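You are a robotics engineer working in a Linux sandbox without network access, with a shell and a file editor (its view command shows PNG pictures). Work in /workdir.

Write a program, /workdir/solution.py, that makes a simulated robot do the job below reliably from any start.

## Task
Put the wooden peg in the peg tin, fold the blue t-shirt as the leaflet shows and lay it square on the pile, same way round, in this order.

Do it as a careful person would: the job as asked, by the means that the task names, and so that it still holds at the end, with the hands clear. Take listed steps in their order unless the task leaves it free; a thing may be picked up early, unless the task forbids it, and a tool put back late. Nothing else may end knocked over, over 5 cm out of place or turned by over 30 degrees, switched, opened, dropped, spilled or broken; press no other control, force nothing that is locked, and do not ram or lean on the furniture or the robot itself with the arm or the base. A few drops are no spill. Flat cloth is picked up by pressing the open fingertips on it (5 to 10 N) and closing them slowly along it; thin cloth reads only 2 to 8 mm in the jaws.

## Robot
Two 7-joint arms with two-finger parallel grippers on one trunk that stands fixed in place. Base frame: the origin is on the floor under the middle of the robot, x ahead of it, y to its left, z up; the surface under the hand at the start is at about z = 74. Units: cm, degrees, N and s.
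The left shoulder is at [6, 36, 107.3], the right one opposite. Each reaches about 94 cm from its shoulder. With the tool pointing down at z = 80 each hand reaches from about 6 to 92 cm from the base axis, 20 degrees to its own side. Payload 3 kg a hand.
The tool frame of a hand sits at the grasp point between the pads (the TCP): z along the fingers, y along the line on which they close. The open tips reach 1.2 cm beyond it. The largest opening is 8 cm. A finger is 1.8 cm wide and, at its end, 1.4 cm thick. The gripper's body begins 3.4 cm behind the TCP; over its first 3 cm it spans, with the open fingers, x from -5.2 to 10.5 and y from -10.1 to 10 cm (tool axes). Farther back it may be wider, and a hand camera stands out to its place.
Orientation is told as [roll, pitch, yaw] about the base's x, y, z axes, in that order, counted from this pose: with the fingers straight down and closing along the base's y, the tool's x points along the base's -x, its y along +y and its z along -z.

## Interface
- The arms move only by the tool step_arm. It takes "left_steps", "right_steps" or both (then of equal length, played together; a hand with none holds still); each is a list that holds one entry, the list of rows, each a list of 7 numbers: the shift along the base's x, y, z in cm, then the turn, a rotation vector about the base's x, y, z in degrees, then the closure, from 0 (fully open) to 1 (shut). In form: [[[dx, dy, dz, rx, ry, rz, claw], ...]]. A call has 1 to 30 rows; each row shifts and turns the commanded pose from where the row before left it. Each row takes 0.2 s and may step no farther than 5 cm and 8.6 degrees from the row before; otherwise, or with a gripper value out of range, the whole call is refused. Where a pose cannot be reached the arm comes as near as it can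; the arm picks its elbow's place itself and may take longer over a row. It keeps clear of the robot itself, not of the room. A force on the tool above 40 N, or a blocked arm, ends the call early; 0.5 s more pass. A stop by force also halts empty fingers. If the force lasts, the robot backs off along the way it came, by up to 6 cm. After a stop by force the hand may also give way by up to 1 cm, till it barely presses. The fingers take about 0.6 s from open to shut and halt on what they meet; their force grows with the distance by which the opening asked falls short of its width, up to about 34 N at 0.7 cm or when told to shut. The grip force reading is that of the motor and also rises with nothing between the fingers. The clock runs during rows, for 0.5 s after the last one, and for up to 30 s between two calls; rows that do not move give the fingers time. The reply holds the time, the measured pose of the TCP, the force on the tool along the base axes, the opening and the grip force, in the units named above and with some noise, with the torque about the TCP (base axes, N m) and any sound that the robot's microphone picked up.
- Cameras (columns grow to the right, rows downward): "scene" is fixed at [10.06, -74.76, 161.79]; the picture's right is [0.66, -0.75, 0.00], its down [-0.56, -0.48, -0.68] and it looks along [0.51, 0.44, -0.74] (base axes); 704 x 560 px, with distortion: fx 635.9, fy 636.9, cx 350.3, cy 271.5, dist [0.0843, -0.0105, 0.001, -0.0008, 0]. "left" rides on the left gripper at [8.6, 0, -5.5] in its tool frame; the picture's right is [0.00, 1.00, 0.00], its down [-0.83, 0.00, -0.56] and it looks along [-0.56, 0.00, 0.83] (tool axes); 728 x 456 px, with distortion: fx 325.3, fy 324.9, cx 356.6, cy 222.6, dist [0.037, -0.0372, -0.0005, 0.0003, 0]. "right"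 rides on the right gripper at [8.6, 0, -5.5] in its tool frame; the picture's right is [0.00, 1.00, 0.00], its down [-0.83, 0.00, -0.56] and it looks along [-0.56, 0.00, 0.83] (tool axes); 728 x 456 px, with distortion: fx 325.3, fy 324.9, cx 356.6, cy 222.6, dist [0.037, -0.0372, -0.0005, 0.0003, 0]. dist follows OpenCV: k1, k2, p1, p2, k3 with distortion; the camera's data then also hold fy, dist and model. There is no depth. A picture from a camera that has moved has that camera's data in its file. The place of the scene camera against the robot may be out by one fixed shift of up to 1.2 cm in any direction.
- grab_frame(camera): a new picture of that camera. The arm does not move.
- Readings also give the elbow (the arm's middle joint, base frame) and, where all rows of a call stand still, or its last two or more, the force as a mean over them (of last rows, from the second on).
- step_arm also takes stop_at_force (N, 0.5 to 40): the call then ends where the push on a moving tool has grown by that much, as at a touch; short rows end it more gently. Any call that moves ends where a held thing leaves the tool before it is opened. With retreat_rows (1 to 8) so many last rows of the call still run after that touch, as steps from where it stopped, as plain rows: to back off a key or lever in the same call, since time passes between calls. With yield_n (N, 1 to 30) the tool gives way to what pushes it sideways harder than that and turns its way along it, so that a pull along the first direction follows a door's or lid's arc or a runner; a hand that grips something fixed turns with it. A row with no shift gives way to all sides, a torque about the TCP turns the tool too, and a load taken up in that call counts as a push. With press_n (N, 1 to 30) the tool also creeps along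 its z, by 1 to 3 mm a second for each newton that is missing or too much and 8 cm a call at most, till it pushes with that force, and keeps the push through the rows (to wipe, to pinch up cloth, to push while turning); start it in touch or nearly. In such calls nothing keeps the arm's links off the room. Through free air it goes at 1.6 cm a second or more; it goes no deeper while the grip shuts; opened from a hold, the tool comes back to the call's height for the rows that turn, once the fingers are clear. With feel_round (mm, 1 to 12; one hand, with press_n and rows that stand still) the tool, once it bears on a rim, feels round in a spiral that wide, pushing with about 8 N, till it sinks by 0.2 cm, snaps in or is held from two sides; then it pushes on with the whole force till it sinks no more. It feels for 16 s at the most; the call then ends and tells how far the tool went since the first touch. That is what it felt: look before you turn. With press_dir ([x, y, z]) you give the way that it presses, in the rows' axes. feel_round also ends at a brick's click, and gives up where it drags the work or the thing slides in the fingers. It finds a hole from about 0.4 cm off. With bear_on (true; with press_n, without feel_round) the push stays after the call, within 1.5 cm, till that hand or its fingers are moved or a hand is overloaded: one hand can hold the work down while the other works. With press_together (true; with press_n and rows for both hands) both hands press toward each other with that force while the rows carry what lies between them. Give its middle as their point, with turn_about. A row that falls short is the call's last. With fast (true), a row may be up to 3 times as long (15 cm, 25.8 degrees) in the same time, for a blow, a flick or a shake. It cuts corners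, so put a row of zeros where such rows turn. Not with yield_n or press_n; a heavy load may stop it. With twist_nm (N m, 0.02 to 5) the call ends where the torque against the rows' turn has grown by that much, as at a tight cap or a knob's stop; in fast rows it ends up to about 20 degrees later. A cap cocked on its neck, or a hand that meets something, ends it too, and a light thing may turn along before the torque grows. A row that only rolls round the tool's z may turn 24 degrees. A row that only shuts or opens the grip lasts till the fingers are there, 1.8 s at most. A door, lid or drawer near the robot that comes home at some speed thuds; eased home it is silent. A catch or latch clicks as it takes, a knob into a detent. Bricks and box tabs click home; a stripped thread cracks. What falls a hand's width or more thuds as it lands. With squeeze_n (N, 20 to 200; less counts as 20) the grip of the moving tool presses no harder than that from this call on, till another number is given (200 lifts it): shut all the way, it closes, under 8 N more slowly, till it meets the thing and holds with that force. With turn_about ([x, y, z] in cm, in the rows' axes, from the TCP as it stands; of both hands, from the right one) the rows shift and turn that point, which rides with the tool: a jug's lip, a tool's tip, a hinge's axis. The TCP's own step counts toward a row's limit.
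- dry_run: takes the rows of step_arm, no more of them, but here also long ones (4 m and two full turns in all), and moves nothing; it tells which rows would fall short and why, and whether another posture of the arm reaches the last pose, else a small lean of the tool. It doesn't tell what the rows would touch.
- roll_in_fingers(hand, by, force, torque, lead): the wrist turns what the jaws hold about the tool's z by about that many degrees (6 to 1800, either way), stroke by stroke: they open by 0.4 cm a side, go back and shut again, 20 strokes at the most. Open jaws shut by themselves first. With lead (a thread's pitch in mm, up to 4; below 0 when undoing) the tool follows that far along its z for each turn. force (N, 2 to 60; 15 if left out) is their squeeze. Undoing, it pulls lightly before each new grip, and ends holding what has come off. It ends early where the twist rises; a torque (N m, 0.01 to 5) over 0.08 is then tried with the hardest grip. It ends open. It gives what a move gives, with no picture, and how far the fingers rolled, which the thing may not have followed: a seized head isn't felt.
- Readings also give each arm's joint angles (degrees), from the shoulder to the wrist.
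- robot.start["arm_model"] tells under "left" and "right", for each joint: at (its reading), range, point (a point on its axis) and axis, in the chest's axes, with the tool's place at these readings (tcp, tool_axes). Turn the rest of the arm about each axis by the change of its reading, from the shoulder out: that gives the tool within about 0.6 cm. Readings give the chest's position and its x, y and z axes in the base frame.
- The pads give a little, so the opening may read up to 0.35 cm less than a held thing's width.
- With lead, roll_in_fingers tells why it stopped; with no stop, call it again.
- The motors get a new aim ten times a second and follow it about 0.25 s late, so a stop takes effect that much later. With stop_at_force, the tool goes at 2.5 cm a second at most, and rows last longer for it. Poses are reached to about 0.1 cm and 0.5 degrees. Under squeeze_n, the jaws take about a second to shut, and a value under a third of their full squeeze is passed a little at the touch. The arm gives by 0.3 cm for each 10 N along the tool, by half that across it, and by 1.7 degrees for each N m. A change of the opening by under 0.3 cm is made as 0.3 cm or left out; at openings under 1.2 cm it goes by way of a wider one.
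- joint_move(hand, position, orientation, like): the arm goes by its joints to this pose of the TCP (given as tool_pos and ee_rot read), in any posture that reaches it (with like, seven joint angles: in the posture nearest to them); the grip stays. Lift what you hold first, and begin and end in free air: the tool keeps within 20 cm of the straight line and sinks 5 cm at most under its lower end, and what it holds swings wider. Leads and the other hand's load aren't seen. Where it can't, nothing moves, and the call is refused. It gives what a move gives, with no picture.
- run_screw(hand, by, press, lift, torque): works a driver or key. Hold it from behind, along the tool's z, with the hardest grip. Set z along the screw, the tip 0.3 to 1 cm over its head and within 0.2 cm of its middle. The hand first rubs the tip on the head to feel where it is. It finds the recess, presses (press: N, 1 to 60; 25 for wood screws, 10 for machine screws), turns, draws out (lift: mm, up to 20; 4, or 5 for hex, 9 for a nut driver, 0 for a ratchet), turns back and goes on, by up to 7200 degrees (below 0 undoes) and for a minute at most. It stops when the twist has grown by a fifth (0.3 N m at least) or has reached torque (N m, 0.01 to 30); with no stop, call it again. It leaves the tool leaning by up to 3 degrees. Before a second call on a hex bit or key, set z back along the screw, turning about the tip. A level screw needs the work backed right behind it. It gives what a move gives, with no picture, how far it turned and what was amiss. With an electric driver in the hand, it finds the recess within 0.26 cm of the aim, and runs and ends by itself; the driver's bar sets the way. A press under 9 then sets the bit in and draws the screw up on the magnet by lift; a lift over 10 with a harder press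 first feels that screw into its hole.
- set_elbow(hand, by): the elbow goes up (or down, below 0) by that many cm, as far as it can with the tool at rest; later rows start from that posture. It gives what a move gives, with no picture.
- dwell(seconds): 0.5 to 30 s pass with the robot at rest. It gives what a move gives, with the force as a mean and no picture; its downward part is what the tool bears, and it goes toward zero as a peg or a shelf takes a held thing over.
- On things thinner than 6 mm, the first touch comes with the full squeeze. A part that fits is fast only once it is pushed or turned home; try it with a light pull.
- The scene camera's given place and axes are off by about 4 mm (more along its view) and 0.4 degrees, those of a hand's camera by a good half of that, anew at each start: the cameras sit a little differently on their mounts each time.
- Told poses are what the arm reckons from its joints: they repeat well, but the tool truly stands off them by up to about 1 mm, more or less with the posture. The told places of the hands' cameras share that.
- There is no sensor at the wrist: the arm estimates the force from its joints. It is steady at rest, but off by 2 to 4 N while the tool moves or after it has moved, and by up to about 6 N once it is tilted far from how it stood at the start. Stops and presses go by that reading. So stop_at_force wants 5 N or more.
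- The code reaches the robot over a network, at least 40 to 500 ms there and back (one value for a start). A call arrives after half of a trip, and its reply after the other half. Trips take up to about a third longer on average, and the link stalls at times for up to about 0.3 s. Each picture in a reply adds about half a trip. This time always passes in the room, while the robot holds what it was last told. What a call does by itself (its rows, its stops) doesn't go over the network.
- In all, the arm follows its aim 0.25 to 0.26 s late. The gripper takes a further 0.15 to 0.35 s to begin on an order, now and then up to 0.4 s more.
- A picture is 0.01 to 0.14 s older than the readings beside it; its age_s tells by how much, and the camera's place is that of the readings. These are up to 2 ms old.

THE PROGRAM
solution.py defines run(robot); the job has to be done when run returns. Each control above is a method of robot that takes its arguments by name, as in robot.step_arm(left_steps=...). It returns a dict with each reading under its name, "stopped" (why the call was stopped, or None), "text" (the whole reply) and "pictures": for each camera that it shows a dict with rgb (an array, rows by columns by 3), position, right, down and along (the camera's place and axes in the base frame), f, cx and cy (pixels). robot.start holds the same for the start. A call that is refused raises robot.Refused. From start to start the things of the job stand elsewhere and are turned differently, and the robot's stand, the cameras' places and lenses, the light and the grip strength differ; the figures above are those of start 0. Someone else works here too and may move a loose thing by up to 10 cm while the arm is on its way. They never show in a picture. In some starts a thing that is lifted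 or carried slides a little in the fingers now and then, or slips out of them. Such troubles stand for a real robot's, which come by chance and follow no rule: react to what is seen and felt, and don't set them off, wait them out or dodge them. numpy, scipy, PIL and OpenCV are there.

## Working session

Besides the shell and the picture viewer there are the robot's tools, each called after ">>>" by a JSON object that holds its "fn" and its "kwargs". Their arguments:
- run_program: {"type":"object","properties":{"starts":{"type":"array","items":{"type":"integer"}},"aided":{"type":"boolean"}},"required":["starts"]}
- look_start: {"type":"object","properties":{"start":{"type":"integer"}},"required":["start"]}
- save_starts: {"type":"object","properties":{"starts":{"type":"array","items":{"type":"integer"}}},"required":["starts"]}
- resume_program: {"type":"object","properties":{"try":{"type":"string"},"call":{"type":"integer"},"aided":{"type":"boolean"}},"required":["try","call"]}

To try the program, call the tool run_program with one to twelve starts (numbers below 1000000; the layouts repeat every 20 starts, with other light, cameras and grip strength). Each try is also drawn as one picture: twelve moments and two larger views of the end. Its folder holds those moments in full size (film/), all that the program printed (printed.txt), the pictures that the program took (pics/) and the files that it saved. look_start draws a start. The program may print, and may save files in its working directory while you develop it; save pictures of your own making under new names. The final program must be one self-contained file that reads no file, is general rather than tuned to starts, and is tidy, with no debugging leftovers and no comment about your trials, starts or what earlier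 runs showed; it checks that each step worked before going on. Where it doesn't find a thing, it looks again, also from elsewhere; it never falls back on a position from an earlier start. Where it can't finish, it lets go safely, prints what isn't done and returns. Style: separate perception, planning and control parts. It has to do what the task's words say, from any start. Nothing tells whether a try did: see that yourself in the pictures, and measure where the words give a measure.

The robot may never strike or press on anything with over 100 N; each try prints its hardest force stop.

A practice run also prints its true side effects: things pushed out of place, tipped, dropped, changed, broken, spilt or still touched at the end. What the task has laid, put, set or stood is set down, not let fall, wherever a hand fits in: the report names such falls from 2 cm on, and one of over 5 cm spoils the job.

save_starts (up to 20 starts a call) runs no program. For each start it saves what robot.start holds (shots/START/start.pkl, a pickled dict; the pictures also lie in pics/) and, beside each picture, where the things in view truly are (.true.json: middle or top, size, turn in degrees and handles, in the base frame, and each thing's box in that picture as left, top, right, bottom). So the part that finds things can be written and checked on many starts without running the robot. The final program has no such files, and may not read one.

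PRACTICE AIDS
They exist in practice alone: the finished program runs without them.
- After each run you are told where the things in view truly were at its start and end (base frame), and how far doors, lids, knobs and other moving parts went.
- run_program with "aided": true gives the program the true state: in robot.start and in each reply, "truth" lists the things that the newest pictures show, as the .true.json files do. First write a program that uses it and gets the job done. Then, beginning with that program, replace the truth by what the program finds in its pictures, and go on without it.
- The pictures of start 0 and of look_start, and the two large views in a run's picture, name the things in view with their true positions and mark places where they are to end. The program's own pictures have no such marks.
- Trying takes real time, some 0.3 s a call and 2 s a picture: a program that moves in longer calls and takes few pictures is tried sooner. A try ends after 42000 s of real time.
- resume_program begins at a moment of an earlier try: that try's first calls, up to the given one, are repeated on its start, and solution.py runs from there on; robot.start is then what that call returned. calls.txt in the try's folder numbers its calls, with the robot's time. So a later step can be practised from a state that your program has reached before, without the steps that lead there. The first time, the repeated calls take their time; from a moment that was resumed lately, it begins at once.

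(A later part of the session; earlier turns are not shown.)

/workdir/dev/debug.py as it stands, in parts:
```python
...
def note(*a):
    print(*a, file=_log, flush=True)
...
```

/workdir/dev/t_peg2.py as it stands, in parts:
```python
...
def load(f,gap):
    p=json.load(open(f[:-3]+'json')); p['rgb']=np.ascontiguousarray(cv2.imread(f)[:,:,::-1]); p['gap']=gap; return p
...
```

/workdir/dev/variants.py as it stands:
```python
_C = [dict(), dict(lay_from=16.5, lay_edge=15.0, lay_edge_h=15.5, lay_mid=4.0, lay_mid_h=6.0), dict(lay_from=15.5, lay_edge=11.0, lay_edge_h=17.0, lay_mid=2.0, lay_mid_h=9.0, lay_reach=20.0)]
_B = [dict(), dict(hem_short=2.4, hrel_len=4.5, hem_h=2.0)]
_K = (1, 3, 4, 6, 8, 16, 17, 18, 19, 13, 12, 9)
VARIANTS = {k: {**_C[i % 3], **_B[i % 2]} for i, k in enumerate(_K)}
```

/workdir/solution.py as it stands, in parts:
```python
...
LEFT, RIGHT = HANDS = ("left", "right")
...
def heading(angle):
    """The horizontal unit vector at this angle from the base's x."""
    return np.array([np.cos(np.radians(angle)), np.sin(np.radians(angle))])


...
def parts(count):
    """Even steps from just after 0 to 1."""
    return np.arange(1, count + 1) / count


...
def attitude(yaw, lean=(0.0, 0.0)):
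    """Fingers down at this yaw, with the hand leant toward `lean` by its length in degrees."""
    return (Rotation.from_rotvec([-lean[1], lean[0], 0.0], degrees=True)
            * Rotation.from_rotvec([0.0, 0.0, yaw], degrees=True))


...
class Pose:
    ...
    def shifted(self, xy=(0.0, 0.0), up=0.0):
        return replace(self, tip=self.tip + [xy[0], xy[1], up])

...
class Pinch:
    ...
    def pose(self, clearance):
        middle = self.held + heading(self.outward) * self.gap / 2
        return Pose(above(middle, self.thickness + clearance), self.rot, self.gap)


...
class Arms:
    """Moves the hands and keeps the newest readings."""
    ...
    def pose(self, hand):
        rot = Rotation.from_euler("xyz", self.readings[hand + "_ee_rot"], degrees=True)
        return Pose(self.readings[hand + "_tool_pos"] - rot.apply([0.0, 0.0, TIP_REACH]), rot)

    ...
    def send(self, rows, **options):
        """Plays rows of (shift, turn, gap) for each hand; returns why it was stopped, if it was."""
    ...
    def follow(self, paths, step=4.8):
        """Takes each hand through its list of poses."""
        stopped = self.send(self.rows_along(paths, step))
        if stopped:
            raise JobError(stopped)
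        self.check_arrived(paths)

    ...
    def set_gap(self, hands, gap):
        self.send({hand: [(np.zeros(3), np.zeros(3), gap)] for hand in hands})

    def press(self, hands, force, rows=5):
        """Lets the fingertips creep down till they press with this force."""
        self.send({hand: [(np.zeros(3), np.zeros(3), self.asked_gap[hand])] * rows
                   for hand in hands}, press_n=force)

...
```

View /workdir/runs/018_start179/film.png

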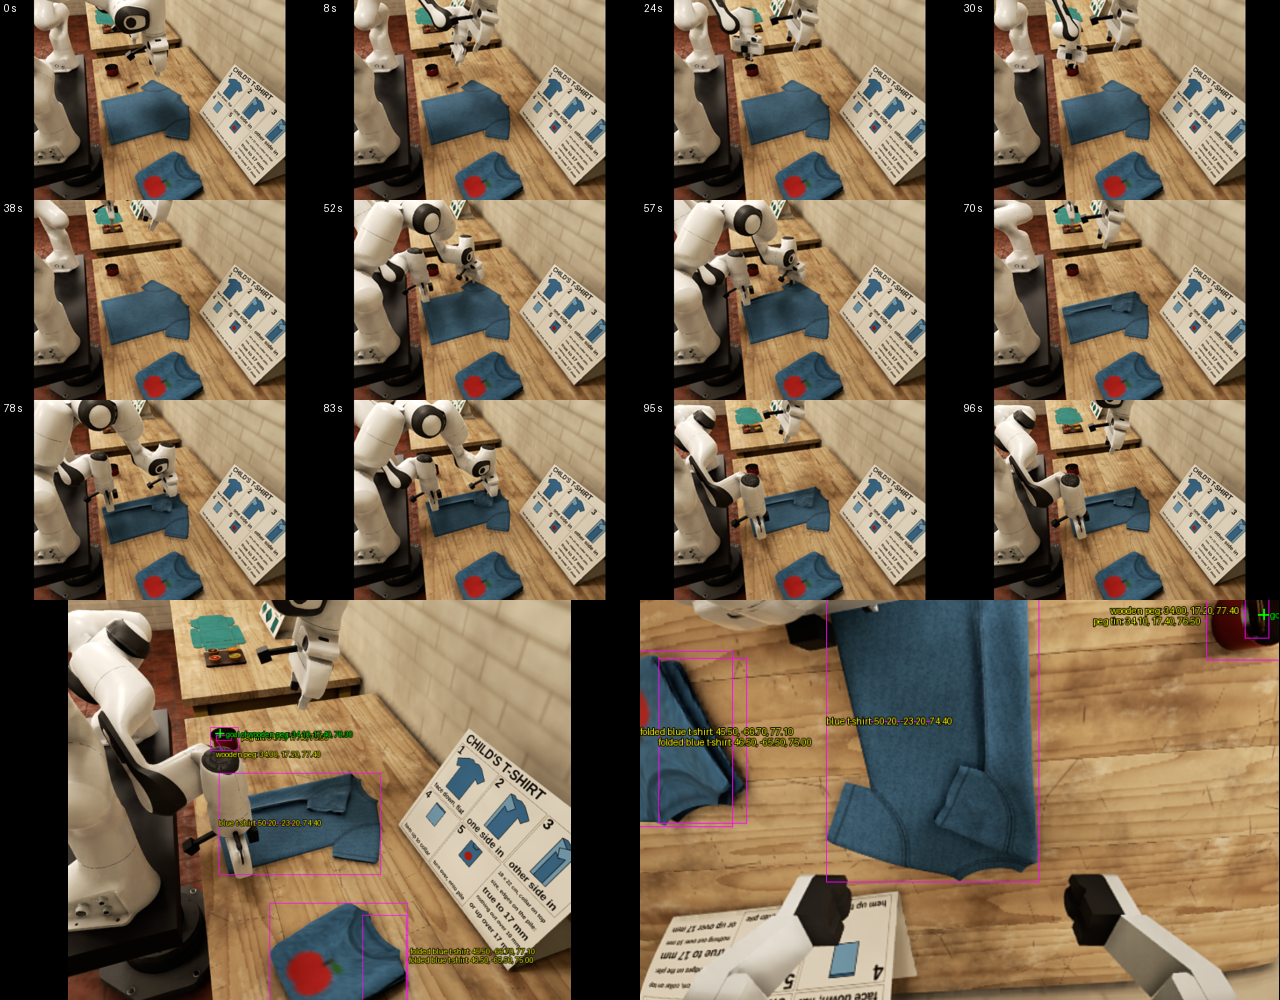

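```bash
cd /workdir; for r in 017_start179 015_start119; do echo $r; grep -E "reach_in|look_at_shirt/look" runs/$r/log.txt | cut -c1-260; done; echo; for r in runs/018_*; do echo $r; grep -E "fold_side/reach_in" $r/log.txt | tail -2| cut -c1-160; done
```

```text
017_start179
t=40.9 look_at_shirt/look/follow | l [40.0, 42.0, 99.0] [0, 0, 0] F[1, 0, -1] gap 8.01 gf 0 q[-30, -33, 21, 160, 15, 52, -22] | r [46.1, -24.2, 114.8] [0, 20, 0] F[0, 1, -1] gap 8.01 gf 0 q[6, -12, 7, 116, 6, 95, 12]
t=45.3 fold_side/reach_in/follow | l [26.6, -10.1, 76.8] [-3, 0, 4] F[1, 1, 1] gap 8.01 gf 0 q[-65, -37, 137, 132, 58, 29, 28]
t=48.3 fold_side/reach_in/follow | r [55.4, 0.0, 76.9] [-4, 0, 36] F[0, 0, 1] gap 8.01 gf 0 q[25, 38, 12, 112, -20, 33, 15]
t=69.9 look_at_shirt/look/follow | l [40.0, 41.9, 98.9] [0, 0, 0] F[1, 0, 0] gap 8.01 gf 0 q[-129, 58, 121, 156, -50, 72, 30] | r [46.4, -24.2, 112.8] [0, 20, 0] F[-1, 0, 0] gap 8.01 gf 0 q[8, -11, 6, 119, 5, 92, 12]
t=74.7 slide_shirt/reach_in/follow | l [28.1, -20.3, 78.1] [0, 0, 4] F[2, 1, 1] gap 1.99 gf 0 q[-76, -42, 144, 112, 40, 38, 47]
t=77.5 slide_shirt/reach_in/follow | r [60.0, -18.1, 78.0] [0, 0, 4] F[-1, 1, -1] gap 2.03 gf 0 q[12, 31, 6, 122, -6, 28, 19]
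t=87.2 look_at_shirt/look/follow | l [39.9, 42.1, 99.0] [0, 0, 0] F[2, -2, 1] gap 8.01 gf 0 q[-128, 61, 120, 156, -52, 74, 31] | r [46.0, -20.2, 112.7] [0, 20, 0] F[-1, 0, -1] gap 7.98 gf 0 q[11, -10, 7, 118, 7, 92, 16]
t=93.0 fold_side/reach_in/follow | l [28.3, -37.2, 77.0] [4, 0, 3] F[0, -1, -2] gap 8.01 gf 0 q[52, 73, 40, 54, -43, 68, 91]
t=95.8 fold_side/reach_in/follow | r [58.2, -43.3, 77.0] [3, 0, -28] F[0, -1, 1] gap 7.98 gf 0 q[-5, 28, -2, 131, 12, 21, 9]
t=122.0 look_at_shirt/look/follow | l [40.0, 42.0, 99.0] [0, 0, 0] F[1, 0, 0] gap 8.01 gf 0 q[-125, 64, 118, 156, -54, 77, 33] | r [45.9, -20.3, 112.7] [0, 20, 0] F[-1, 1, -2] gap 8.01 gf 0 q[10, -10, 7, 118, 7, 92, 16]
t=126.8 slide_shirt/reach_in/follow | l [28.2, -21.8, 78.1] [0, 0, 3] F[0, 0, 2] gap 8.01 gf 0 q[30, 47, 41, 108, -45, 42, 100]
t=129.7 slide_shirt/reach_in/follow | r [60.1, -19.8, 78.0] [0, 0, 4] F[-2, 0, 0] gap 8.01 gf 0 q[12, 30, 5, 123, -5, 27, 17]
t=140.6 look_at_shirt/look/follow | l [40.0, 41.9, 99.0] [0, 0, 0] F[1, -2, 0] gap 8.01 gf 0 q[-32, -34, 23, 160, 16, 53, -23] | r [56.5, -10.5, 112.8] [0, 20, 0] F[2, -1, 0] gap 8.01 gf 0 q[16, 14, 9, 88, 6, 97, 25]
t=145.6 slide_shirt/reach_in/follow | l [39.1, -13.2, 78.0] [0, 0, 9] F[1, -1, 1] gap 8.01 gf 0 q[15, 44, 41, 114, -45, 40, 94]
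t=148.2 slide_shirt/reach_in/follow | r [70.6, -8.6, 78.0] [0, 0, 9] F[0, 0, 0] gap 8.01 gf 0 q[18, 48, 6, 89, -6, 43, 17]
t=157.7 look_at_shirt/look/follow | l [40.0, 41.9, 99.1] [0, 0, 0] F[1, 0, 0] gap 8.01 gf 0 q[-31, -34, 22, 160, 15, 53, -22] | r [55.8, -8.4, 112.9] [0, 20, 0] F[1, -1, -1] gap 8.01 gf 0 q[18, 15, 9, 87, 6, 96, 27]
t=185.3 look_at_shirt/look/follow | l [40.0, 42.1, 99.0] [0, 0, 0] F[1, -1, 0] gap 7.94 gf 0 q[-42, -37, 33, 159, 24, 55, -28] | r [68.1, -6.9, 102.8] [0, 20, 0] F[2, 0, 0] gap 8.01 gf 0 q[35, 46, -23, 54, 22, 102, 16]
t=231.2 look_at_shirt/look/follow | l [40.0, 41.9, 99.0] [0, 0, 0] F[1, 1, 0] gap 7.94 gf 0 q[-42, -36, 33, 159, 23, 55, -28] | r [37.3, -19.4, 102.8] [0, 20, 60] F[-1, 0, -1] gap 8.01 gf 0 q[-13, -28, 43, 143, 8, 75, -39]
015_start119
t=45.4 look_at_shirt/look/follow | l [40.0, 42.0, 99.1] [0, 0, 0] F[0, 1, 1] gap 7.97 gf 0 q[-19, -32, 10, 160, 7, 52, -15] | r [46.1, -24.1, 114.7] [0, 20, 0] F[-1, -3, 1] gap 7.99 gf 0 q[3, -12, 10, 116, 6, 95, 12]

runs/018_start112
t=97.4 fold_side/reach_in/follow | l [34.2, -6.4, 76.9] [-3, 0, 4] F[0, 0, 0] gap 8.00 gf 0 q[17, 32, 33, 133, -43, 22, 90]
t=100.0 fold_side/reach_in/follow | r [62.4, 3.8, 76.9] [-4, 0, 37] F[0, -1, 4] gap 8.00 gf 0 q[26, 49, 11, 91, -18, 43, 10]
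runs/018_start161
t=101.1 fold_side/reach_in/follow | l [28.8, -35.2, 76.9] [4, 0, 4] F[1, 0, 0] gap 8.01 gf 0 q[58, 64, 23, 65, -25, 60, 87]
t=104.0 fold_side/reach_in/follow | r [58.4, -41.3, 77.0] [3, 0, -28] F[-1, 0, 1] gap 7.98 gf 0 q[-5, 28, 0, 131, 10, 20, 13]
runs/018_start163
t=76.4 fold_side/reach_in/follow | l [28.6, -34.8, 76.9] [4, 0, 1] F[0, -1, 0] gap 7.98 gf 0 q[52, 65, 32, 67, -36, 61, 88]
t=79.0 fold_side/reach_in/follow | r [58.1, -43.0, 77.0] [4, 0, -32] F[3, 0, 2] gap 8.01 gf 0 q[-4, 28, -3, 131, 14, 20, 12]
runs/018_start164
t=65.6 fold_side/reach_in/follow | l [28.2, -34.9, 76.9] [4, 0, 5] F[1, 3, 0] gap 7.98 gf 0 q[54, 64, 29, 66, -32, 61, 91]
t=68.2 fold_side/reach_in/follow | r [58.2, -40.5, 77.0] [4, 0, -26] F[2, 0, 1] gap 8.01 gf 0 q[-3, 27, -2, 132, 12, 20, 11]
runs/018_start166
t=95.8 fold_side/reach_in/follow | l [26.6, -5.4, 77.0] [-4, 0, 6] F[0, 0, 0] gap 8.02 gf 0 q[24, 27, 31, 142, -46, 16, 102]
t=98.8 fold_side/reach_in/follow | r [55.1, 5.7, 76.9] [-4, 0, 37] F[-1, -1, 1] gap 7.98 gf 0 q[28, 42, 13, 103, -21, 37, 19]
runs/018_start168
t=82.3 fold_side/reach_in/follow | l [31.6, -35.7, 77.0] [4, 0, 2] F[-1, 0, 0] gap 7.99 gf 0 q[56, 68, 25, 57, -28, 64, 83]
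t=85.0 fold_side/reach_in/follow | r [61.6, -43.0, 76.9] [3, 0, -29] F[1, 0, 0] gap 7.99 gf 0 q[-5, 31, -2, 124, 11, 24, 13]
runs/018_start169
t=80.5 fold_side/reach_in/follow | l [33.8, -35.2, 77.0] [4, 0, 4] F[-1, -1, 3] gap 7.96 gf 0 q[54, 69, 27, 56, -29, 64, 84]
t=83.1 fold_side/reach_in/follow | r [64.3, -41.3, 77.0] [4, 0, -28] F[-2, 0, 1] gap 8.00 gf 0 q[-3, 34, -2, 119, 10, 26, 14]
runs/018_start173
t=101.5 fold_side/reach_in/follow | l [40.0, -32.1, 76.9] [4, 0, 4] F[0, 0, 1] gap 7.99 gf 0 q[46, 69, 32, 58, -34, 65, 80]
t=104.4 fold_side/reach_in/follow | r [70.2, -38.5, 76.9] [3, 0, -28] F[1, 1, -1] gap 7.99 gf 0 q[1, 41, -3, 106, 10, 33, 18]
runs/018_start176
t=84.0 fold_side/reach_in/follow | l [42.0, -31.9, 77.0] [4, 0, 0] F[-1, 0, -1] gap 8.00 gf 0 q[52, 68, 19, 55, -22, 63, 70]
t=86.5 fold_side/reach_in/follow | r [72.0, -40.1, 76.9] [4, 0, -31] F[0, 0, 1] gap 7.97 gf 0 q[-1, 43, -3, 101, 9, 35, 20]
runs/018_start177
t=78.7 fold_side/reach_in/follow | l [27.6, -26.8, 76.9] [4, 0, 6] F[1, -2, 1] gap 7.99 gf 0 q[54, 47, 19, 95, -21, 45, 90]
t=81.5 fold_side/reach_in/follow | r [57.6, -32.1, 76.9] [3, 0, -26] F[-2, 0, 1] gap 7.97 gf 0 q[5, 27, 0, 133, 9, 18, 22]
runs/018_start178
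t=78.0 fold_side/reach_in/follow | l [28.5, -3.9, 77.0] [-3, 0, 1] F[-2, 0, 1] gap 8.00 gf 0 q[29, 24, 24, 144, -36, 14, 87]
t=80.6 fold_side/reach_in/follow | r [57.9, 4.8, 76.9] [-3, 0, 33] F[0, -1, -1] gap 7.95 gf 0 q[28, 44, 12, 99, -19, 39, 18]
runs/018_start179
t=94.5 fold_side/reach_in/follow | l [30.8, -36.3, 77.0] [4, 0, 4] F[1, -1, 1] gap 8.01 gf 0 q[-88, -73, 140, 55, 41, 68, 61]
t=95.9 fold_side/reach_in/follow | r [49.9, -22.9, 108.5] [0, 18, -4] F[1, -1, -1] gap 7.98 gf 0 q[9, -6, 5, 119, 6, 84, 17]
```

```bash
cd /workdir; python3 - <<'X'
import pickle,glob,numpy as np
s=pickle.load(open(sorted(glob.glob('shots/*/start.pkl'))[0],'rb'))
m=s['arm_model']['left']
print(m.keys() if isinstance(m,dict) else type(m))
print(m)
X
grep -B3 -A2 "stopped in" runs/01[78]_*/log.txt | grep -v "truth" | cut -c1-250 | grep -B3 -A2 -E "force" | head -90
```

```text
dict_keys(['at', 'range', 'point', 'axis', 'slides', 'tcp', 'tool_axes'])
{'at': [10.01, -7.77, 6.98, 128.51, 1.07, 59.23, 16.56], 'range': [[-164.0, 164.0], [-99.0, 99.0], [-164.0, 164.0], [6.0, 174.0], [-164.0, 164.0], [-33.0, 179.0], [-209.0, 119.0]], 'point': [[6.0, 36.0, 0.0], [6.0, 36.0, 0.0], [1.8, 36.74, 31.31], [9.61, 34.34, 32.42], [45.27, 23.71, 19.84], [45.27, 23.71, 19.84], [53.71, 21.24, 9.14]], 'axis': [[0.0, 0.0, -1.0], [0.1738, 0.9848, 0.0], [0.1331, -0.0235, -0.9908], [0.291, 0.9566, 0.0164], [-0.8242, 0.242, 0.5119], [0.2819, 0.9594, 0.0004], [0.0002, -0.0005, 1.0]], 'slides': [False, False, False, False, False, False, False], 'tcp': [53.71, 21.24, -0.86], 'tool_axes': [[-1.0, -0.0033, 0.0002], [-0.0033, 1.0, 0.0005], [-0.0002, 0.0005, -1.0]]}
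runs/017_start112/log.txt-t=9.1 put_peg_in_tin/grip_peg/follow | l [52.2, 20.0, 82.0] [-4, 22, -14] F[1, 1, -1] gap 3.77 gf 0 q[9, 24, 8, 122, 2, 56, 2]
runs/017_start112/log.txt-peg score 0.73 [51.  20.2] -12.5
runs/017_start112/log.txt-t=13.3 put_peg_in_tin/grip_peg/feel_along | l [52.1, 19.9, 74.6] [-4, 22, -14] F[1, -1, 0] gap 3.77 gf 0 q[10, 34, 8, 120, 2, 48, 2]
runs/017_start112/log.txt:   !! ["stopped in row 8 (left hand): the force on the tool changed by as much as was asked; the commanded pose now lies on the row's line, as far along as the tool got"]
runs/017_start112/log.txt-t=14.5 put_peg_in_tin/grip_peg/set_gap | l [52.1, 19.9, 74.6] [-4, 22, -14] F[1, -1, 0] gap 1.38 gf 24 q[10, 34, 8, 120, 2, 48, 2]
runs/017_start112/log.txt-t=16.3 put_peg_in_tin/take_peg_to_tin/carry | l [52.2, 19.9, 85.0] [-4, 22, -14] F[1, 2, -2] gap 1.38 gf 24 q[9, 21, 9, 122, 3, 59, 2]
runs/017_start112/log.txt-t=19.7 take_peg_to_tin/stand_peg_in_tin/carry | l [46.9, 9.3, 85.5] [0, -14, -120] F[0, 2, -2] gap 1.35 gf 24 q[-4, 13, 34, 140, 14, 30, -103]
runs/017_start112/log.txt-tin score 0.63 [48.55 11.45]
runs/017_start112/log.txt-t=23.7 take_peg_to_tin/stand_peg_in_tin/feel_along | l [47.9, 10.4, 79.0] [0, -28, -120] F[0, 1, 0] gap 1.35 gf 24 q[-12, 28, 36, 135, 25, 28, -121]
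runs/017_start112/log.txt:   !! ["stopped in row 9 (left hand): the force on the tool changed by as much as was asked; the commanded pose now lies on the row's line, as far along as the tool got"]
runs/017_start112/log.txt-t=24.7 take_peg_to_tin/release_peg/set_gap | l [47.9, 10.4, 79.0] [0, -28, -120] F[0, 1, 0] gap 2.55 gf 0 q[-12, 28, 36, 135, 25, 28, -121]
runs/017_start112/log.txt-t=25.9 take_peg_to_tin/release_peg/follow | l [47.9, 10.4, 88.0] [0, -28, -120] F[1, 1, -1] gap 2.55 gf 0 q[-17, 13, 42, 136, 30, 40, -120]
--
runs/017_start163/log.txt-t=19.9 take_peg_to_tin/stand_peg_in_tin/carry | l [53.4, 18.0, 85.6] [0, -14, -108] F[0, -1, 0] gap 1.54 gf 29 q[-11, 15, 28, 136, 14, 32, -103]
runs/017_start163/log.txt-tin score 0.61 [54.55 20.15]
runs/017_start163/log.txt-t=23.9 take_peg_to_tin/stand_peg_in_tin/feel_along | l [54.1, 19.0, 79.0] [0, -28, -108] F[1, 0, 0] gap 1.54 gf 29 q[-20, 29, 32, 131, 26, 30, -122]
runs/017_start163/log.txt:   !! ["stopped in row 9 (left hand): the force on the tool changed by as much as was asked; the commanded pose now lies on the row's line, as far along as the tool got"]
runs/017_start163/log.txt-t=24.9 take_peg_to_tin/release_peg/set_gap | l [54.1, 18.9, 79.0] [0, -28, -108] F[0, -1, 0] gap 2.63 gf 0 q[-20, 29, 32, 131, 26, 30, -122]
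runs/017_start163/log.txt-t=26.1 take_peg_to_tin/release_peg/follow | l [54.1, 19.0, 88.1] [0, -28, -108] F[1, -1, -1] gap 2.63 gf 0 q[-23, 15, 36, 133, 29, 41, -120]
--
runs/017_start164/log.txt-t=18.4 take_peg_to_tin/stand_peg_in_tin/carry | l [39.8, 6.1, 85.5] [0, -14, -128] F[0, 3, 0] gap 1.53 gf 41 q[18, 7, 21, 146, 24, 29, -110]
runs/017_start164/log.txt-tin score 0.63 [41.65  8.3 ]
runs/017_start164/log.txt-t=22.4 take_peg_to_tin/stand_peg_in_tin/feel_along | l [40.9, 7.4, 79.0] [0, -28, -128] F[0, -1, -1] gap 1.53 gf 41 q[10, 21, 23, 141, 42, 31, -136]
runs/017_start164/log.txt:   !! ["stopped in row 9 (left hand): the force on the tool changed by as much as was asked; the commanded pose now lies on the row's line, as far along as the tool got"]
runs/017_start164/log.txt-t=23.5 take_peg_to_tin/release_peg/set_gap | l [40.9, 7.4, 79.0] [0, -28, -128] F[0, 0, 0] gap 2.64 gf 0 q[10, 21, 23, 141, 42, 31, -136]
runs/017_start164/log.txt-t=24.7 take_peg_to_tin/release_peg/follow | l [40.9, 7.4, 88.0] [0, -28, -128] F[0, 0, 1] gap 2.64 gf 0 q[8, 6, 23, 143, 40, 43, -129]
--
runs/017_start164/log.txt-t=41.3 fold_side/take/follow | l [25.8, -4.1, 74.8] [-3, 0, 5] F[2, 0, -2] gap 3.72 gf 0 q[34, 27, 21, 144, -43, 11, 100] | r [54.8, 6.2, 74.8] [-3, 0, 36] F[1, 0, -1] gap 3.72 gf 0 q[30, 45, 12, 102, -21, 36, 19]
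runs/017_start164/log.txt-t=42.8 fold_side/take/press | l [25.9, -4.2, 74.2] [-3, 0, 5] F[1, 2, 9] gap 3.75 gf 1 q[36, 28, 19, 143, -44, 11, 101] | r [54.9, 6.1, 74.2] [-3, 0, 36] F[0, 1, 7] gap 3.72 gf 0 q[30, 46, 12, 102, -21, 35, 19]
runs/017_start164/log.txt-t=44.0 fold_side/take/pinch | l [25.9, -4.5, 74.2] [-3, 0, 5] F[2, -1, 2] gap 2.31 gf 0 q[36, 28, 20, 142, -43, 11, 100] | r [54.9, 6.0, 74.2] [-3, 0, 37] F[2, 1, 3] gap 1.38 gf 0 q[29, 46, 12, 102, -21, 35, 19]
runs/017_start164/log.txt:   !! ['stopped in row 3 (left hand): the force on the tool passed its limit at 47 N (the readings are from after the stop); the commanded pose is now the measured one']
runs/017_start164/log.txt-t=45.9 fold_side/take/pinch | l [26.0, -5.4, 74.2] [-3, 0, 5] F[2, 3, 6] gap 0.48 gf 10 q[36, 29, 20, 141, -43, 11, 100] | r [55.2, 5.9, 74.2] [-3, 0, 37] F[0, 2, 7] gap 0.36 gf 27 q[29, 46, 12, 102, -21, 35, 18]
runs/017_start164/log.txt-t=50.3 fold_shirt/fold_side/carry | l [26.7, -15.5, 75.2] [0, 0, 5] F[0, 0, 0] gap 0.48 gf 10 q[40, 37, 26, 122, -34, 28, 96] | r [58.3, -20.0, 75.1] [0, 0, -27] F[1, 2, 1] gap 0.36 gf 26 q[15, 32, 2, 126, -3, 22, 46]
--
runs/017_start166/log.txt-t=25.2 take_peg_to_tin/stand_peg_in_tin/carry | l [52.4, 16.5, 85.5] [0, -14, -109] F[-2, -1, 0] gap 1.33 gf 35 q[-4, 14, 24, 137, 16, 31, -104]
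runs/017_start166/log.txt-tin score 0.56 [53.8  19.25]
runs/017_start166/log.txt-t=30.1 take_peg_to_tin/stand_peg_in_tin/feel_along | l [53.5, 18.1, 79.1] [0, -28, -110] F[0, 0, -1] gap 1.33 gf 35 q[-13, 28, 28, 132, 30, 31, -125]
runs/017_start166/log.txt:   !! ["stopped in row 9 (left hand): the force on the tool changed by as much as was asked; the commanded pose now lies on the row's line, as far along as the tool got"]
runs/017_start166/log.txt-t=32.2 take_peg_to_tin/release_peg/set_gap | l [53.5, 18.1, 79.0] [0, -28, -110] F[0, 0, -1] gap 2.62 gf 0 q[-13, 28, 28, 132, 30, 31, -125]
runs/017_start166/log.txt-t=33.8 take_peg_to_tin/release_peg/follow | l [53.4, 18.1, 88.0] [0, -28, -110] F[0, -1, -2] gap 2.62 gf 0 q[-16, 14, 30, 133, 32, 42, -121]
--
runs/017_start173/log.txt-t=20.7 take_peg_to_tin/stand_peg_in_tin/carry | l [65.3, 20.5, 85.6] [0, -14, -102] F[0, -2, 0] gap 1.55 gf 26 q[-19, 32, 32, 114, -3, 40, -91]
runs/017_start173/log.txt-tin score 0.62 [66.4  23.15]
runs/017_start173/log.txt-t=25.1 take_peg_to_tin/stand_peg_in_tin/feel_along | l [66.1, 22.1, 78.8] [0, -28, -102] F[1, -2, 3] gap 1.55 gf 25 q[-27, 45, 36, 109, 4, 38, -104]
runs/017_start173/log.txt:   !! ["stopped in row 9 (left hand): the force on the tool changed by as much as was asked; the commanded pose now lies on the row's line, as far along as the tool got"]
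runs/017_start173/log.txt-t=26.4 take_peg_to_tin/release_peg/set_gap | l [66.1, 22.0, 78.9] [0, -28, -102] F[1, -2, 1] gap 2.57 gf 0 q[-27, 45, 36, 109, 4, 38, -104]
runs/017_start173/log.txt-t=27.8 take_peg_to_tin/release_peg/follow | l [66.1, 22.1, 87.8] [0, -28, -102] F[1, -1, -2] gap 2.57 gf 0 q[-31, 35, 41, 111, 8, 46, -102]
--
runs/017_start177/log.txt-t=12.8 put_peg_in_tin/grip_peg/follow | l [47.8, 25.5, 82.0] [-13, 21, 60] F[0, 0, -1] gap 3.83 gf 0 q[4, 10, 7, 148, 58, 27, 20]
runs/017_start177/log.txt-peg score 0.71 [47. 24.] 65.0
runs/017_start177/log.txt-t=17.8 put_peg_in_tin/grip_peg/feel_along | l [47.8, 25.5, 75.0] [-13, 21, 60] F[0, 0, 1] gap 3.83 gf 0 q[2, 24, 10, 143, 69, 22, 7]
runs/017_start177/log.txt:   !! ["stopped in row 8 (left hand): the force on the tool changed by as much as was asked; the commanded pose now lies on the row's line, as far along as the tool got"]
runs/017_start177/log.txt-t=19.3 put_peg_in_tin/grip_peg/set_gap | l [47.8, 25.5, 75.0] [-13, 21, 60] F[0, 0, 1] gap 1.32 gf 28 q[2, 24, 10, 143, 69, 22, 7]
runs/017_start177/log.txt-t=21.4 put_peg_in_tin/take_peg_to_tin/carry | l [47.8, 25.5, 85.1] [-13, 22, 60] F[1, 0, -1] gap 1.32 gf 28 q[4, 5, 6, 149, 52, 31, 26]
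runs/017_start177/log.txt-t=26.5 take_peg_to_tin/stand_peg_in_tin/carry | l [58.0, 23.6, 85.4] [0, -14, -100] F[0, -1, 0] gap 1.32 gf 28 q[-5, 18, 16, 130, 17, 34, -105]
runs/017_start177/log.txt-tin score 0.49 [58.9  26.15]
runs/017_start177/log.txt-t=31.1 take_peg_to_tin/stand_peg_in_tin/feel_along | l [58.7, 24.7, 79.3] [0, -28, -101] F[0, 0, -1] gap 1.32 gf 28 q[-15, 30, 21, 125, 32, 35, -124]
runs/017_start177/log.txt:   !! ["stopped in row 8 (left hand): the force on the tool changed by as much as was asked; the commanded pose now lies on the row's line, as far along as the tool got"]
runs/017_start177/log.txt-t=32.6 take_peg_to_tin/release_peg/set_gap | l [58.7, 24.7, 79.3] [0, -28, -101] F[0, 0, 0] gap 2.62 gf 0 q[-15, 30, 21, 125, 32, 35, -124]
runs/017_start177/log.txt-t=34.2 take_peg_to_tin/release_peg/follow | l [58.6, 24.7, 88.2] [0, -28, -101] F[1, 1, -1] gap 2.62 gf 0 q[-16, 17, 22, 127, 31, 44, -120]
--
runs/017_start177/log.txt-t=55.3 fold_side/take/follow | l [25.0, 3.5, 74.8] [-4, 0, 4] F[1, -1, 0] gap 3.67 gf 0 q[46, 20, 5, 157, -29, 0, 85] | r [53.7, 13.9, 74.8] [-3, 0, 38] F[-1, 0, 0] gap 3.67 gf 0 q[36, 52, 13, 90, -20, 42, 21]
runs/017_start177/log.txt-t=57.2 fold_side/take/press | l [25.0, 3.4, 74.2] [-3, 0, 4] F[1, 0, 8] gap 3.67 gf 1 q[48, 22, 4, 157, -29, -1, 86] | r [53.6, 13.9, 74.2] [-3, 0, 38] F[-4, -4, 9] gap 3.65 gf 0 q[36, 52, 13, 89, -20, 41, 21]
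runs/017_start177/log.txt-t=58.9 fold_side/take/pinch | l [24.9, 3.0, 74.2] [-3, 0, 4] F[0, -1, 4] gap 1.84 gf 0 q[49, 22, 3, 156, -29, -1, 86] | r [54.0, 13.7, 74.2] [-3, 0, 38] F[0, 2, 1] gap 1.51 gf 0 q[35, 52, 13, 89, -20, 41, 21]
runs/017_start177/log.txt:   !! ['stopped in row 4 (left hand): the force on the tool passed its limit at 40 N (the readings are from after the stop); the commanded pose is now the measured one']
runs/017_start177/log.txt-t=61.4 fold_side/take/pinch | l [25.0, 2.2, 74.2] [-4, 0, 4] F[2, 0, 7] gap 0.30 gf 7 q[49, 22, 4, 155, -29, 0, 86] | r [54.4, 13.3, 74.2] [-3, 0, 38] F[0, 2, 9] gap 0.38 gf 28 q[35, 52, 13, 90, -20, 41, 20]
runs/017_start177/log.txt-t=66.1 fold_shirt/fold_side/carry | l [26.0, -8.0, 75.3] [0, 0, 6] F[0, -2, 0] gap 0.27 gf 7 q[48, 27, 14, 137, -22, 18, 87] | r [57.2, -12.2, 75.2] [0, 0, -27] F[-2, -1, 2] gap 0.35 gf 28 q[23, 34, 2, 122, -3, 24, 54]
--
runs/017_start178/log.txt-t=19.7 take_peg_to_tin/stand_peg_in_tin/carry | l [51.6, 16.8, 85.5] [0, -14, -110] F[0, 0, 1] gap 1.54 gf 29 q[10, 12, 10, 138, 24, 32, -110]
runs/017_start178/log.txt-tin score 0.6 [52.  19.7]
runs/017_start178/log.txt-t=23.6 take_peg_to_tin/stand_peg_in_tin/feel_along | l [51.5, 18.6, 79.2] [0, -28, -110] F[0, -1, 1] gap 1.54 gf 29 q[0, 23, 14, 134, 42, 34, -133]
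runs/017_start178/log.txt:   !! ["stopped in row 9 (left hand): the force on the tool changed by as much as was asked; the commanded pose now lies on the row's line, as far along as the tool got"]
runs/017_start178/log.txt-t=24.7 take_peg_to_tin/release_peg/set_gap | l [51.5, 18.5, 79.2] [0, -28, -110] F[1, -1, 1] gap 2.64 gf 0 q[0, 23, 14, 134, 42, 34, -133]
runs/017_start178/log.txt-t=25.9 take_peg_to_tin/release_peg/follow | l [51.5, 18.5, 88.2] [0, -28, -109] F[0, -3, -1] gap 2.64 gf 0 q[0, 10, 14, 136, 37, 44, -125]
--
runs/018_start112/log.txt-t=19.3 take_peg_to_tin/stand_peg_in_tin/carry | l [46.9, 9.3, 85.5] [0, -14, -120] F[1, 2, 0] gap 1.35 gf 24 q[-4, 14, 34, 139, 14, 31, -103]
runs/018_start112/log.txt-tin score 0.64 [48.55 11.45]
runs/018_start112/log.txt-t=23.3 take_peg_to_tin/stand_peg_in_tin/feel_along | l [47.9, 10.3, 79.0] [0, -28, -120] F[0, 1, 0] gap 1.35 gf 24 q[-12, 28, 36, 135, 25, 28, -121]
runs/018_start112/log.txt:   !! ["stopped in row 9 (left hand): the force on the tool changed by as much as was asked; the commanded pose now lies on the row's line, as far along as the tool got"]
runs/018_start112/log.txt-t=24.5 take_peg_to_tin/release_peg/set_gap | l [47.9, 10.3, 79.0] [0, -28, -120] F[0, 1, 0] gap 2.55 gf 0 q[-12, 28, 36, 135, 25, 28, -121]
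runs/018_start112/log.txt-t=25.6 take_peg_to_tin/release_peg/follow | l [47.8, 10.3, 88.0] [0, -28, -120] F[2, 0, -2] gap 2.55 gf 0 q[-17, 13, 42, 136, 30, 40, -120]
--
runs/018_start163/log.txt-t=19.4 take_peg_to_tin/stand_peg_in_tin/carry | l [53.4, 17.8, 85.5] [0, -14, -108] F[0, 0, 1] gap 1.57 gf 29 q[-11, 16, 29, 136, 13, 32, -102]
runs/018_start163/log.txt-tin score 0.63 [54.55 20.15]
runs/018_start163/log.txt-t=23.5 take_peg_to_tin/stand_peg_in_tin/feel_along | l [54.1, 19.1, 78.9] [0, -28, -108] F[0, -1, 1] gap 1.57 gf 30 q[-20, 30, 32, 131, 25, 30, -122]
runs/018_start163/log.txt:   !! ["stopped in row 9 (left hand): the force on the tool changed by as much as was asked; the commanded pose now lies on the row's line, as far along as the tool got"]
runs/018_start163/log.txt-t=24.5 take_peg_to_tin/release_peg/set_gap | l [54.1, 19.1, 78.9] [0, -28, -108] F[0, -1, 1] gap 2.55 gf 0 q[-20, 30, 32, 131, 25, 30, -122]
runs/018_start163/log.txt-t=25.7 take_peg_to_tin/release_peg/follow | l [54.1, 19.1, 87.8] [0, -28, -108] F[0, 0, -1] gap 2.55 gf 0 q[-24, 16, 36, 133, 29, 41, -119]
--
runs/018_start166/log.txt-t=24.4 take_peg_to_tin/stand_peg_in_tin/carry | l [52.5, 16.4, 85.5] [0, -14, -110] F[-2, -1, -1] gap 1.29 gf 35 q[-4, 14, 24, 136, 17, 32, -105]
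```

```bash
cd /workdir; cat > dev/post.py <<'X'
import glob,re,sys,ast
for r in sorted(glob.glob('runs/'+sys.argv[1])):
    out=[];prev=None
    for l in open(r+'/log.txt'):
        m=re.search(r'\| l (\[.*?\]) .*? q(\[.*?\])',l); mr=re.search(r'\| r (\[.*?\])',l)
        if m and re.search(sys.argv[2],l):
            q=ast.literal_eval(m.group(2)); out.append('%d,%d,%d'%tuple(q[:3]))
            if len(sys.argv)>3: out.append('r'+prev.replace(' ',''))
        if mr: prev=mr.group(1)
    print(r[5:],' '.join(out))
X
python3 dev/post.py '01[78]_*' 'reach_in|pair_up|turn_over/carry'; python3 dev/post.py '018_*' 'turn_over/pair_up' 1; grep -c "passed its limit" runs/01[4-8]*/log.txt | grep -v ":0"
```

```text
017_start112 52,70,35 35,52,38 34,54,38 18,32,32 30,47,34 19,12,23 12,18,36 28,1,30 56,55,13
017_start161 42,23,18 61,63,21 45,38,24 33,11,10 26,15,25 45,0,14 67,52,1
017_start163 27,25,28 53,65,32 32,43,37 18,10,23 14,18,36 33,2,27 58,54,13
017_start164 31,24,25 53,63,29 34,40,34 24,40,32 17,12,25 7,20,42 22,1,38 55,53,18
017_start166 49,62,31 35,45,34 26,27,30 33,43,35 16,13,26 11,20,39 28,2,32 62,54,11
017_start168 35,29,22 42,39,24 57,68,25 38,42,28 24,34,29 26,8,16 27,18,22 43,3,14 64,52,7
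017_start169 38,38,24 45,51,26 55,69,26 35,43,30 28,41,29 22,16,24 5,18,38 21,0,32 49,52,15
017_start173 26,35,26 34,46,27 49,69,28 28,44,31 20,14,21 4,21,32 16,3,31 48,49,16
017_start176 38,35,14 45,46,13 52,66,17 37,42,19 34,18,10 13,29,18 26,16,13 57,59,6
017_start177 39,16,13 53,48,21 40,29,24 25,0,23 33,17,22 53,4,10 70,54,4
017_start178 53,58,26 40,42,28 30,24,24 40,37,26 36,6,10 30,15,21 48,0,12 64,51,5
017_start179 -65,-37,137 -76,-42,144 52,73,40 30,47,41 15,44,41 6,14,34 6,20,44 21,1,39 56,54,18
018_start112 52,69,33 36,52,37 34,54,37 17,32,33 29,47,35 15,13,26 10,20,39 27,2,32 52,58,18
018_start161 42,23,18 44,32,22 58,64,23 42,38,25 34,8,10 34,15,20 55,1,6 66,54,3
018_start163 27,25,28 32,35,32 52,65,32 30,44,38 15,7,27 26,17,28 47,2,14 61,55,9
018_start164 31,24,25 54,64,29 35,42,34 20,10,21 15,19,34 31,2,28 54,53,18
018_start166 48,62,32 34,45,35 24,27,31 32,43,36 19,40,36 16,38,38 10,6,30 10,20,40 26,3,36 54,56,20
018_start168 35,30,22 42,40,24 56,68,25 38,42,28 24,34,29 25,8,17 29,19,22 45,5,13 61,56,11
018_start169 38,38,24 46,51,25 54,69,27 34,43,30 26,40,31 22,16,22 3,20,39 16,1,35 44,53,21
018_start173 25,35,27 35,46,27 26,39,30 46,69,32 24,45,35 16,41,37 10,13,28 2,23,36 13,4,35 45,52,21
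018_start176 36,35,16 44,46,16 52,68,19 36,42,20 33,18,11 12,29,19 25,16,14 55,60,10
018_start177 40,16,13 54,47,19 41,28,22 38,4,8 38,18,18 56,4,8 68,55,6
018_start178 52,58,26 40,42,28 29,24,24 37,38,29 37,4,11 24,17,26 41,1,17 59,52,11
018_start179 -68,-35,140 -75,-43,144 -88,-73,140
018_start112 10,20,39 r[40.5,-18.9,102.7]
018_start161 34,15,20 r[38.9,-19.5,102.6]
018_start163 26,17,28 r[38.4,-20.1,102.8]
018_start164 15,19,34 r[38.9,-18.6,102.7]
018_start166 10,20,40 r[37.5,-20.0,102.8]
018_start168 29,19,22 r[40.7,-20.4,102.8]
018_start169 3,20,39 r[44.9,-14.4,102.7]
018_start173 2,23,36 r[48.7,-13.5,102.7]
018_start176 12,29,19 r[61.2,-10.8,102.8]
018_start177 38,18,18 r[35.8,-22.0,102.8]
018_start178 24,17,26 r[39.2,-18.8,102.7]
018_start179 
runs/014_start3/log.txt:1
runs/014_start4/log.txt:1
runs/017_start164/log.txt:1
runs/017_start177/log.txt:1
runs/018_start166/log.txt:2
runs/018_start177/log.txt:1
```

```bash
cd /workdir; sed -n 22,45p runs/018_start177/calls.txt | cut -c1-150; grep -E "take/(press|pinch)|passed its" runs/018_start177/log.txt | head -4 | cut -c1-240;  grep -E "take/(press|pinch)|passed its" runs/018_start166/log.txt | sed -n 3,8p | cut -c1-240; grep -E "SHOW" runs/018_start166/log.txt
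```

```text
22 41.5 s grab_frame
23 43.7 s step_arm
24 44.1 s grab_frame
25 47.9 s step_arm
26 51.1 s step_arm
27 52.2 s step_arm
28 52.6 s grab_frame
29 53.2 s grab_frame
30 55.3 s step_arm
31 57.8 s step_arm
32 59.4 s step_arm
33 62.1 s step_arm
34 66.8 s step_arm
35 68.3 s step_arm
36 70.2 s step_arm
37 73.5 s step_arm
38 73.9 s grab_frame
39 78.7 s step_arm
40 81.5 s step_arm
41 82.7 s step_arm
42 83.1 s grab_frame
43 83.7 s grab_frame
44 85.8 s step_arm
45 88.3 s step_arm
t=57.8 fold_side/take/press | l [24.9, 3.3, 74.2] [-3, 0, 5] F[1, 0, 8] gap 3.70 gf 0 q[49, 22, 4, 157, -28, -1, 85] | r [53.8, 13.9, 74.2] [-3, 0, 38] F[-3, -2, 8] gap 3.65 gf 0 q[36, 52, 13, 89, -20, 41, 21]
t=59.4 fold_side/take/pinch | l [24.9, 2.9, 74.2] [-3, 0, 5] F[0, -1, 3] gap 1.62 gf 0 q[49, 22, 4, 156, -28, 0, 85] | r [54.0, 13.7, 74.2] [-3, 0, 38] F[0, 0, 1] gap 1.65 gf 0 q[36, 52, 12, 89, -20, 41, 21]
   !! ['stopped in row 4 (left hand): the force on the tool passed its limit at 50 N (the readings are from after the stop); the commanded pose is now the measured one']
t=62.1 fold_side/take/pinch | l [25.0, 2.2, 74.2] [-3, 0, 5] F[1, 0, 8] gap 0.38 gf 28 q[48, 22, 6, 155, -27, 0, 85] | r [54.4, 13.4, 74.2] [-3, 0, 38] F[-2, 2, 8] gap 0.38 gf 22 q[36, 52, 12, 89, -20, 41, 21]
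t=105.7 fold_side/take/press | l [26.5, -4.9, 74.2] [-3, 0, 6] F[-2, 2, 8] gap 3.69 gf 1 q[29, 30, 25, 140, -51, 14, 106] | r [54.9, 5.8, 74.2] [-3, 0, 37] F[0, 0, 7] gap 3.69 gf 0 q[29, 46, 13, 102, -22, 35, 18]
t=107.2 fold_side/take/pinch | l [26.5, -5.3, 74.3] [-3, 0, 6] F[-1, 1, 1] gap 2.32 gf 1 q[29, 31, 25, 140, -51, 14, 106] | r [55.0, 5.7, 74.3] [-3, 0, 37] F[0, -1, 2] gap 1.33 gf 1 q[28, 46, 13, 102, -22, 35, 18]
   !! ['stopped in row 3 (left hand): the force on the tool passed its limit at 46 N (the readings are from after the stop); the commanded pose is now the measured one']
t=108.7 fold_side/take/pinch | l [26.6, -5.5, 74.3] [-4, 0, 6] F[-3, 1, 1] gap 0.57 gf 1 q[29, 31, 25, 140, -51, 14, 106] | r [55.0, 5.7, 74.3] [-3, 0, 37] F[-1, -1, 1] gap 0.57 gf 2 q[28, 46, 13, 102, -22, 35, 18]
   !! ['stopped in row 3 (left hand): the force on the tool passed its limit at 45 N (the readings are from after the stop); the commanded pose is now the measured one']
t=115.8 fold_side/take/pinch | l [26.6, -5.7, 74.2] [-4, 0, 6] F[-4, 2, 10] gap 0.30 gf 14 q[30, 31, 25, 139, -51, 14, 107] | r [55.2, 5.7, 74.2] [-4, 0, 37] F[-1, 0, 7] gap 0.34 gf 35 q[29, 46, 12, 102, -22, 34, 18]
SHOW flat [ 26.32 -17.61] ang 7.9 len 44.50 left 16.41..16.50 right -16.41..-16.50 ext 25.6 25.8 a0 0.0 hemang -0.0
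SHOW side [ 26.29 -18.31] ang 8.2 len 44.26 left 16.44..16.44 right -8.38..-8.26 ext 25.4 8.4 a0 -0.0 hemang 1.0
SHOW slid [ 25.67 -20.92] ang 5.8 len 44.19 left 16.44..16.44 right -8.61..-7.96 ext 25.5 8.6 a0 -0.0 hemang 0.3
SHOW side [ 25.43 -20.41] ang 6.7 len 44.11 left 8.94..7.56 right -8.42..-8.42 ext 8.8 8.7 a0 -0.0 hemang 0.7
SHOW strip [ 35.15 -13.08] ang 10.4 len 43.74 left 8.71..7.97 right -8.69..-8.02 ext 8.7 8.6 a0 -0.0 hemang 0.3
SHOW strip [ 34.01 -10.76] ang 9.7 len 43.75 left 8.68..7.98 right -8.68..-7.97 ext 8.7 8.6 a0 -0.0 hemang -0.1
SHOW strip [32.48 -8.46] ang 10.6 len 43.90 left 8.65..8.00 right -8.67..-7.97 ext 8.6 8.6 a0 -0.0 hemang -0.2
SHOW hem [54.7  -4.21] ang 11.3 len 21.21 left 8.79..8.58 right -8.81..-8.57 ext 8.8 8.9 a0 -0.0 hemang 0.6
SHOW pile [ 34.53 -68.17] ang 15.0 len 21.59 left 8.60..9.09 right -8.66..-9.03 ext 9.1 9.0 a0 0.0 hemang -0.1
SHOW pile [ 29.41 -45.11] ang 12.9 len 21.58 left 8.36..9.19 right -8.38..-9.14 ext 9.0 9.0 a0 0.0 hemang 0.6
SHOW turned [ 47.49 -17.57] ang 195.3 len 21.32 left 8.63..8.63 right -8.62..-8.64 ext 8.7 8.9 a0 0.0 hemang 2.7
SHOW laid [ 29.41 -45.11] ang 12.9 len 23.05 left 7.60..9.56 right -8.19..-10.31 ext 9.2 9.9 a0 0.4 hemang -0.7
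SHOW end [ 34.34 -68.22] ang 15.0 len 23.10 left 8.13..9.16 right -7.79..-10.64 ext 9.1 10.1 a0 0.6 hemang 1.3
```

```bash
cd /workdir; cat > dev/e4.py <<'X'

def _run(robot):
    arms = Arms(robot)
    arms.asked_gap = {h: 3.7 for h in HANDS}
    p0 = arms.pose(LEFT)
    out = 95.0
    def pinch(force, per=0.5, move=1.0):
        gap = arms.gap(LEFT); count = 1 + int(gap / per)
        shift = np.append(-heading(out) * move * (gap - 0.4) / 2 / count, 0.0)
        rows = [(shift, np.zeros(3), gap * (1 - part)) for part in parts(count)] + [(np.zeros(3), np.zeros(3), 0.0)] * 2
        note("VARIANT", force, per, move)
        arms.send({LEFT: rows}, **({"press_n": force} if force else {}))
    def again(dy, force=8.0, rot=None):
        arms.follow({LEFT: [arms.pose(LEFT).shifted(up=0.3)]}); arms.set_gap((LEFT,), 3.7)
        p = replace(p0, rot=rot or p0.rot).shifted((0, dy))
        arms.follow({LEFT: [arms.pose(LEFT).shifted(up=3), p.shifted(up=3), p.shifted(up=1.2), p.shifted(up=0.4)]})
        arms.press((LEFT,), force, 6)
    pinch(None)
    again(4.0); pinch(8.0)
    again(4.0); pinch(None)
    again(4.0); pinch(8.0, move=0.0)
    again(4.0, 5.0); pinch(5.0)
    again(4.0, 8.0, attitude(5.0)); pinch(8.0)
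X
cat src/*.py dev/debug.py dev/variants.py dev/e4.py > solution.py
```

```text
(no output)
```

>>> {"fn": "resume_program", "kwargs": {"try": "018_start177", "call": 31}}

```text
start 177: the program ran to its end; ended at 106 s after 26 calls; force stops 4, the hardest at 57 N; side effects: sr tee is still touched; picture: runs/019_start177/film.png
truly, at the start (base frame, cm): wooden peg middle [47.3, 24.0, 74.8], turned -23.0 degrees; peg tin middle [58.8, 26.2, 76.5], turned 62.0 degrees; blue t-shirt middle [47.1, -10.4, 74.2], its own corners (two of the hem, then the upper outer ends) [[25.5, -29.1, 74.2], [22.6, 4.1, 74.2], [56.3, 15.7, 74.3], [60.8, -34.5, 74.3]], the middle of its top edge [67.3, -8.6, 74.2], 100% lying open
truly, at the end (base frame, cm): wooden peg middle [58.6, 26.2, 77.4], turned 169.0 degrees; peg tin middle [58.9, 26.5, 76.5], turned 62.0 degrees; blue t-shirt middle [46.9, -10.2, 74.2], its own corners (two of the hem, then the upper outer ends) [[25.0, -28.4, 74.2], [23.1, 4.4, 74.4], [56.3, 15.8, 74.2], [60.2, -34.4, 74.2]], the middle of its top edge [67.1, -8.6, 74.2], 100% lying open
```

```bash
cd /workdir; grep -E "VARIANT|/pinch|!!|/press" runs/019_start177/log.txt | cut -c1-150
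```

```text
VARIANT None 0.5 1.0
t=60.7 run/_run/pinch | l [25.0, 1.6, 74.2] [-4, 0, 5] F[2, 1, 8] gap 0.38 gf 28 q[49, 22, 5, 154, -27, 0, 86]
t=67.3 _run/again/press | l [24.9, 7.3, 74.2] [-3, 0, 5] F[0, -1, 7] gap 3.70 gf 0 q[50, 20, -1, 162, -27, -5, 81]
VARIANT 8.0 0.5 1.0
t=68.6 run/_run/pinch | l [25.0, 7.1, 74.2] [-3, 0, 5] F[2, -1, 0] gap 2.30 gf 0 q[49, 20, 0, 162, -27, -4, 81]
   !! ['stopped in row 3 (left hand): the force on the tool passed its limit at 41 N (the readings are from after the stop); the commanded pose is now
t=75.5 _run/again/press | l [24.8, 7.3, 74.2] [-3, 0, 5] F[0, 0, 10] gap 3.73 gf 0 q[51, 20, -2, 162, -27, -5, 81]
VARIANT None 0.5 1.0
t=77.0 run/_run/pinch | l [24.9, 7.1, 74.2] [-3, 0, 5] F[1, -2, 0] gap 2.35 gf 0 q[49, 20, 0, 162, -27, -4, 81]
   !! ['stopped in row 3 (left hand): the force on the tool passed its limit at 57 N (the readings are from after the stop); the commanded pose is now
t=83.8 _run/again/press | l [24.9, 7.4, 74.2] [-3, 0, 5] F[0, -1, 8] gap 3.73 gf 1 q[50, 20, -2, 162, -27, -5, 81]
VARIANT 8.0 0.5 0.0
t=87.7 run/_run/pinch | l [24.9, 7.4, 74.1] [-3, 0, 5] F[0, -2, 1] gap 0.00 gf 0 q[50, 20, -1, 162, -27, -5, 81]
   !! ['stopped in row 8 (left hand): the force on the tool passed its limit at 55 N (the readings are from after the stop); the commanded pose is now
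t=94.1 _run/again/press | l [24.8, 7.3, 74.2] [-3, 0, 5] F[1, 0, 5] gap 3.70 gf 1 q[51, 20, -2, 162, -28, -5, 82]
VARIANT 5.0 0.5 1.0
t=96.7 run/_run/pinch | l [25.0, 5.8, 74.1] [-3, 0, 5] F[1, -2, 1] gap 0.00 gf 0 q[50, 21, 1, 160, -27, -4, 82]
   !! ['stopped in row 9 (left hand): the force on the tool passed its limit at 46 N (the readings are from after the stop); the commanded pose is now
t=103.1 _run/again/press | l [24.9, 7.2, 74.1] [-1, 0, 5] F[0, -2, 8] gap 3.70 gf 0 q[50, 20, -1, 161, -31, -1, 85]
VARIANT 8.0 0.5 1.0
t=106.0 run/_run/pinch | l [25.0, 5.6, 74.2] [0, 0, 5] F[0, -1, 3] gap 0.00 gf 22 q[48, 20, 3, 158, -29, 2, 85]
```

```bash
cd /workdir; python3 - <<'X'
s=open('dev/e4.py').read()
i=s.index("    pinch(None)\n    again")
s=s[:i]+'''    def elbow(by):
        arms.follow({LEFT: [arms.pose(LEFT).shifted(up=2.0)]})
        r = robot.set_elbow(hand=LEFT, by=by); arms.readings.update(r); note("VARIANT elbow", by, r["left_elbow"], r["left_joint angles"], r["stopped"])
    note("VARIANT", arms.readings["left_elbow"])
    arms.follow({LEFT: [arms.pose(LEFT).shifted(up=2.0)]})
    again(4.0, 8.0); pinch(8.0, per=0.9)
    again(4.0, 8.0); pinch(8.0, move=2.0)
    again(4.0, 8.0, attitude(5.0, (10.0, 3.5))); pinch(8.0)
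    elbow(-4); again(4.0); pinch(8.0)
    elbow(-5); again(4.0); pinch(8.0)
    elbow(-5); again(4.0); pinch(8.0)
'''
open('dev/e4.py','w').write(s)
X
cat src/*.py dev/debug.py dev/variants.py dev/e4.py > solution.py
```

```text
(no output)
```

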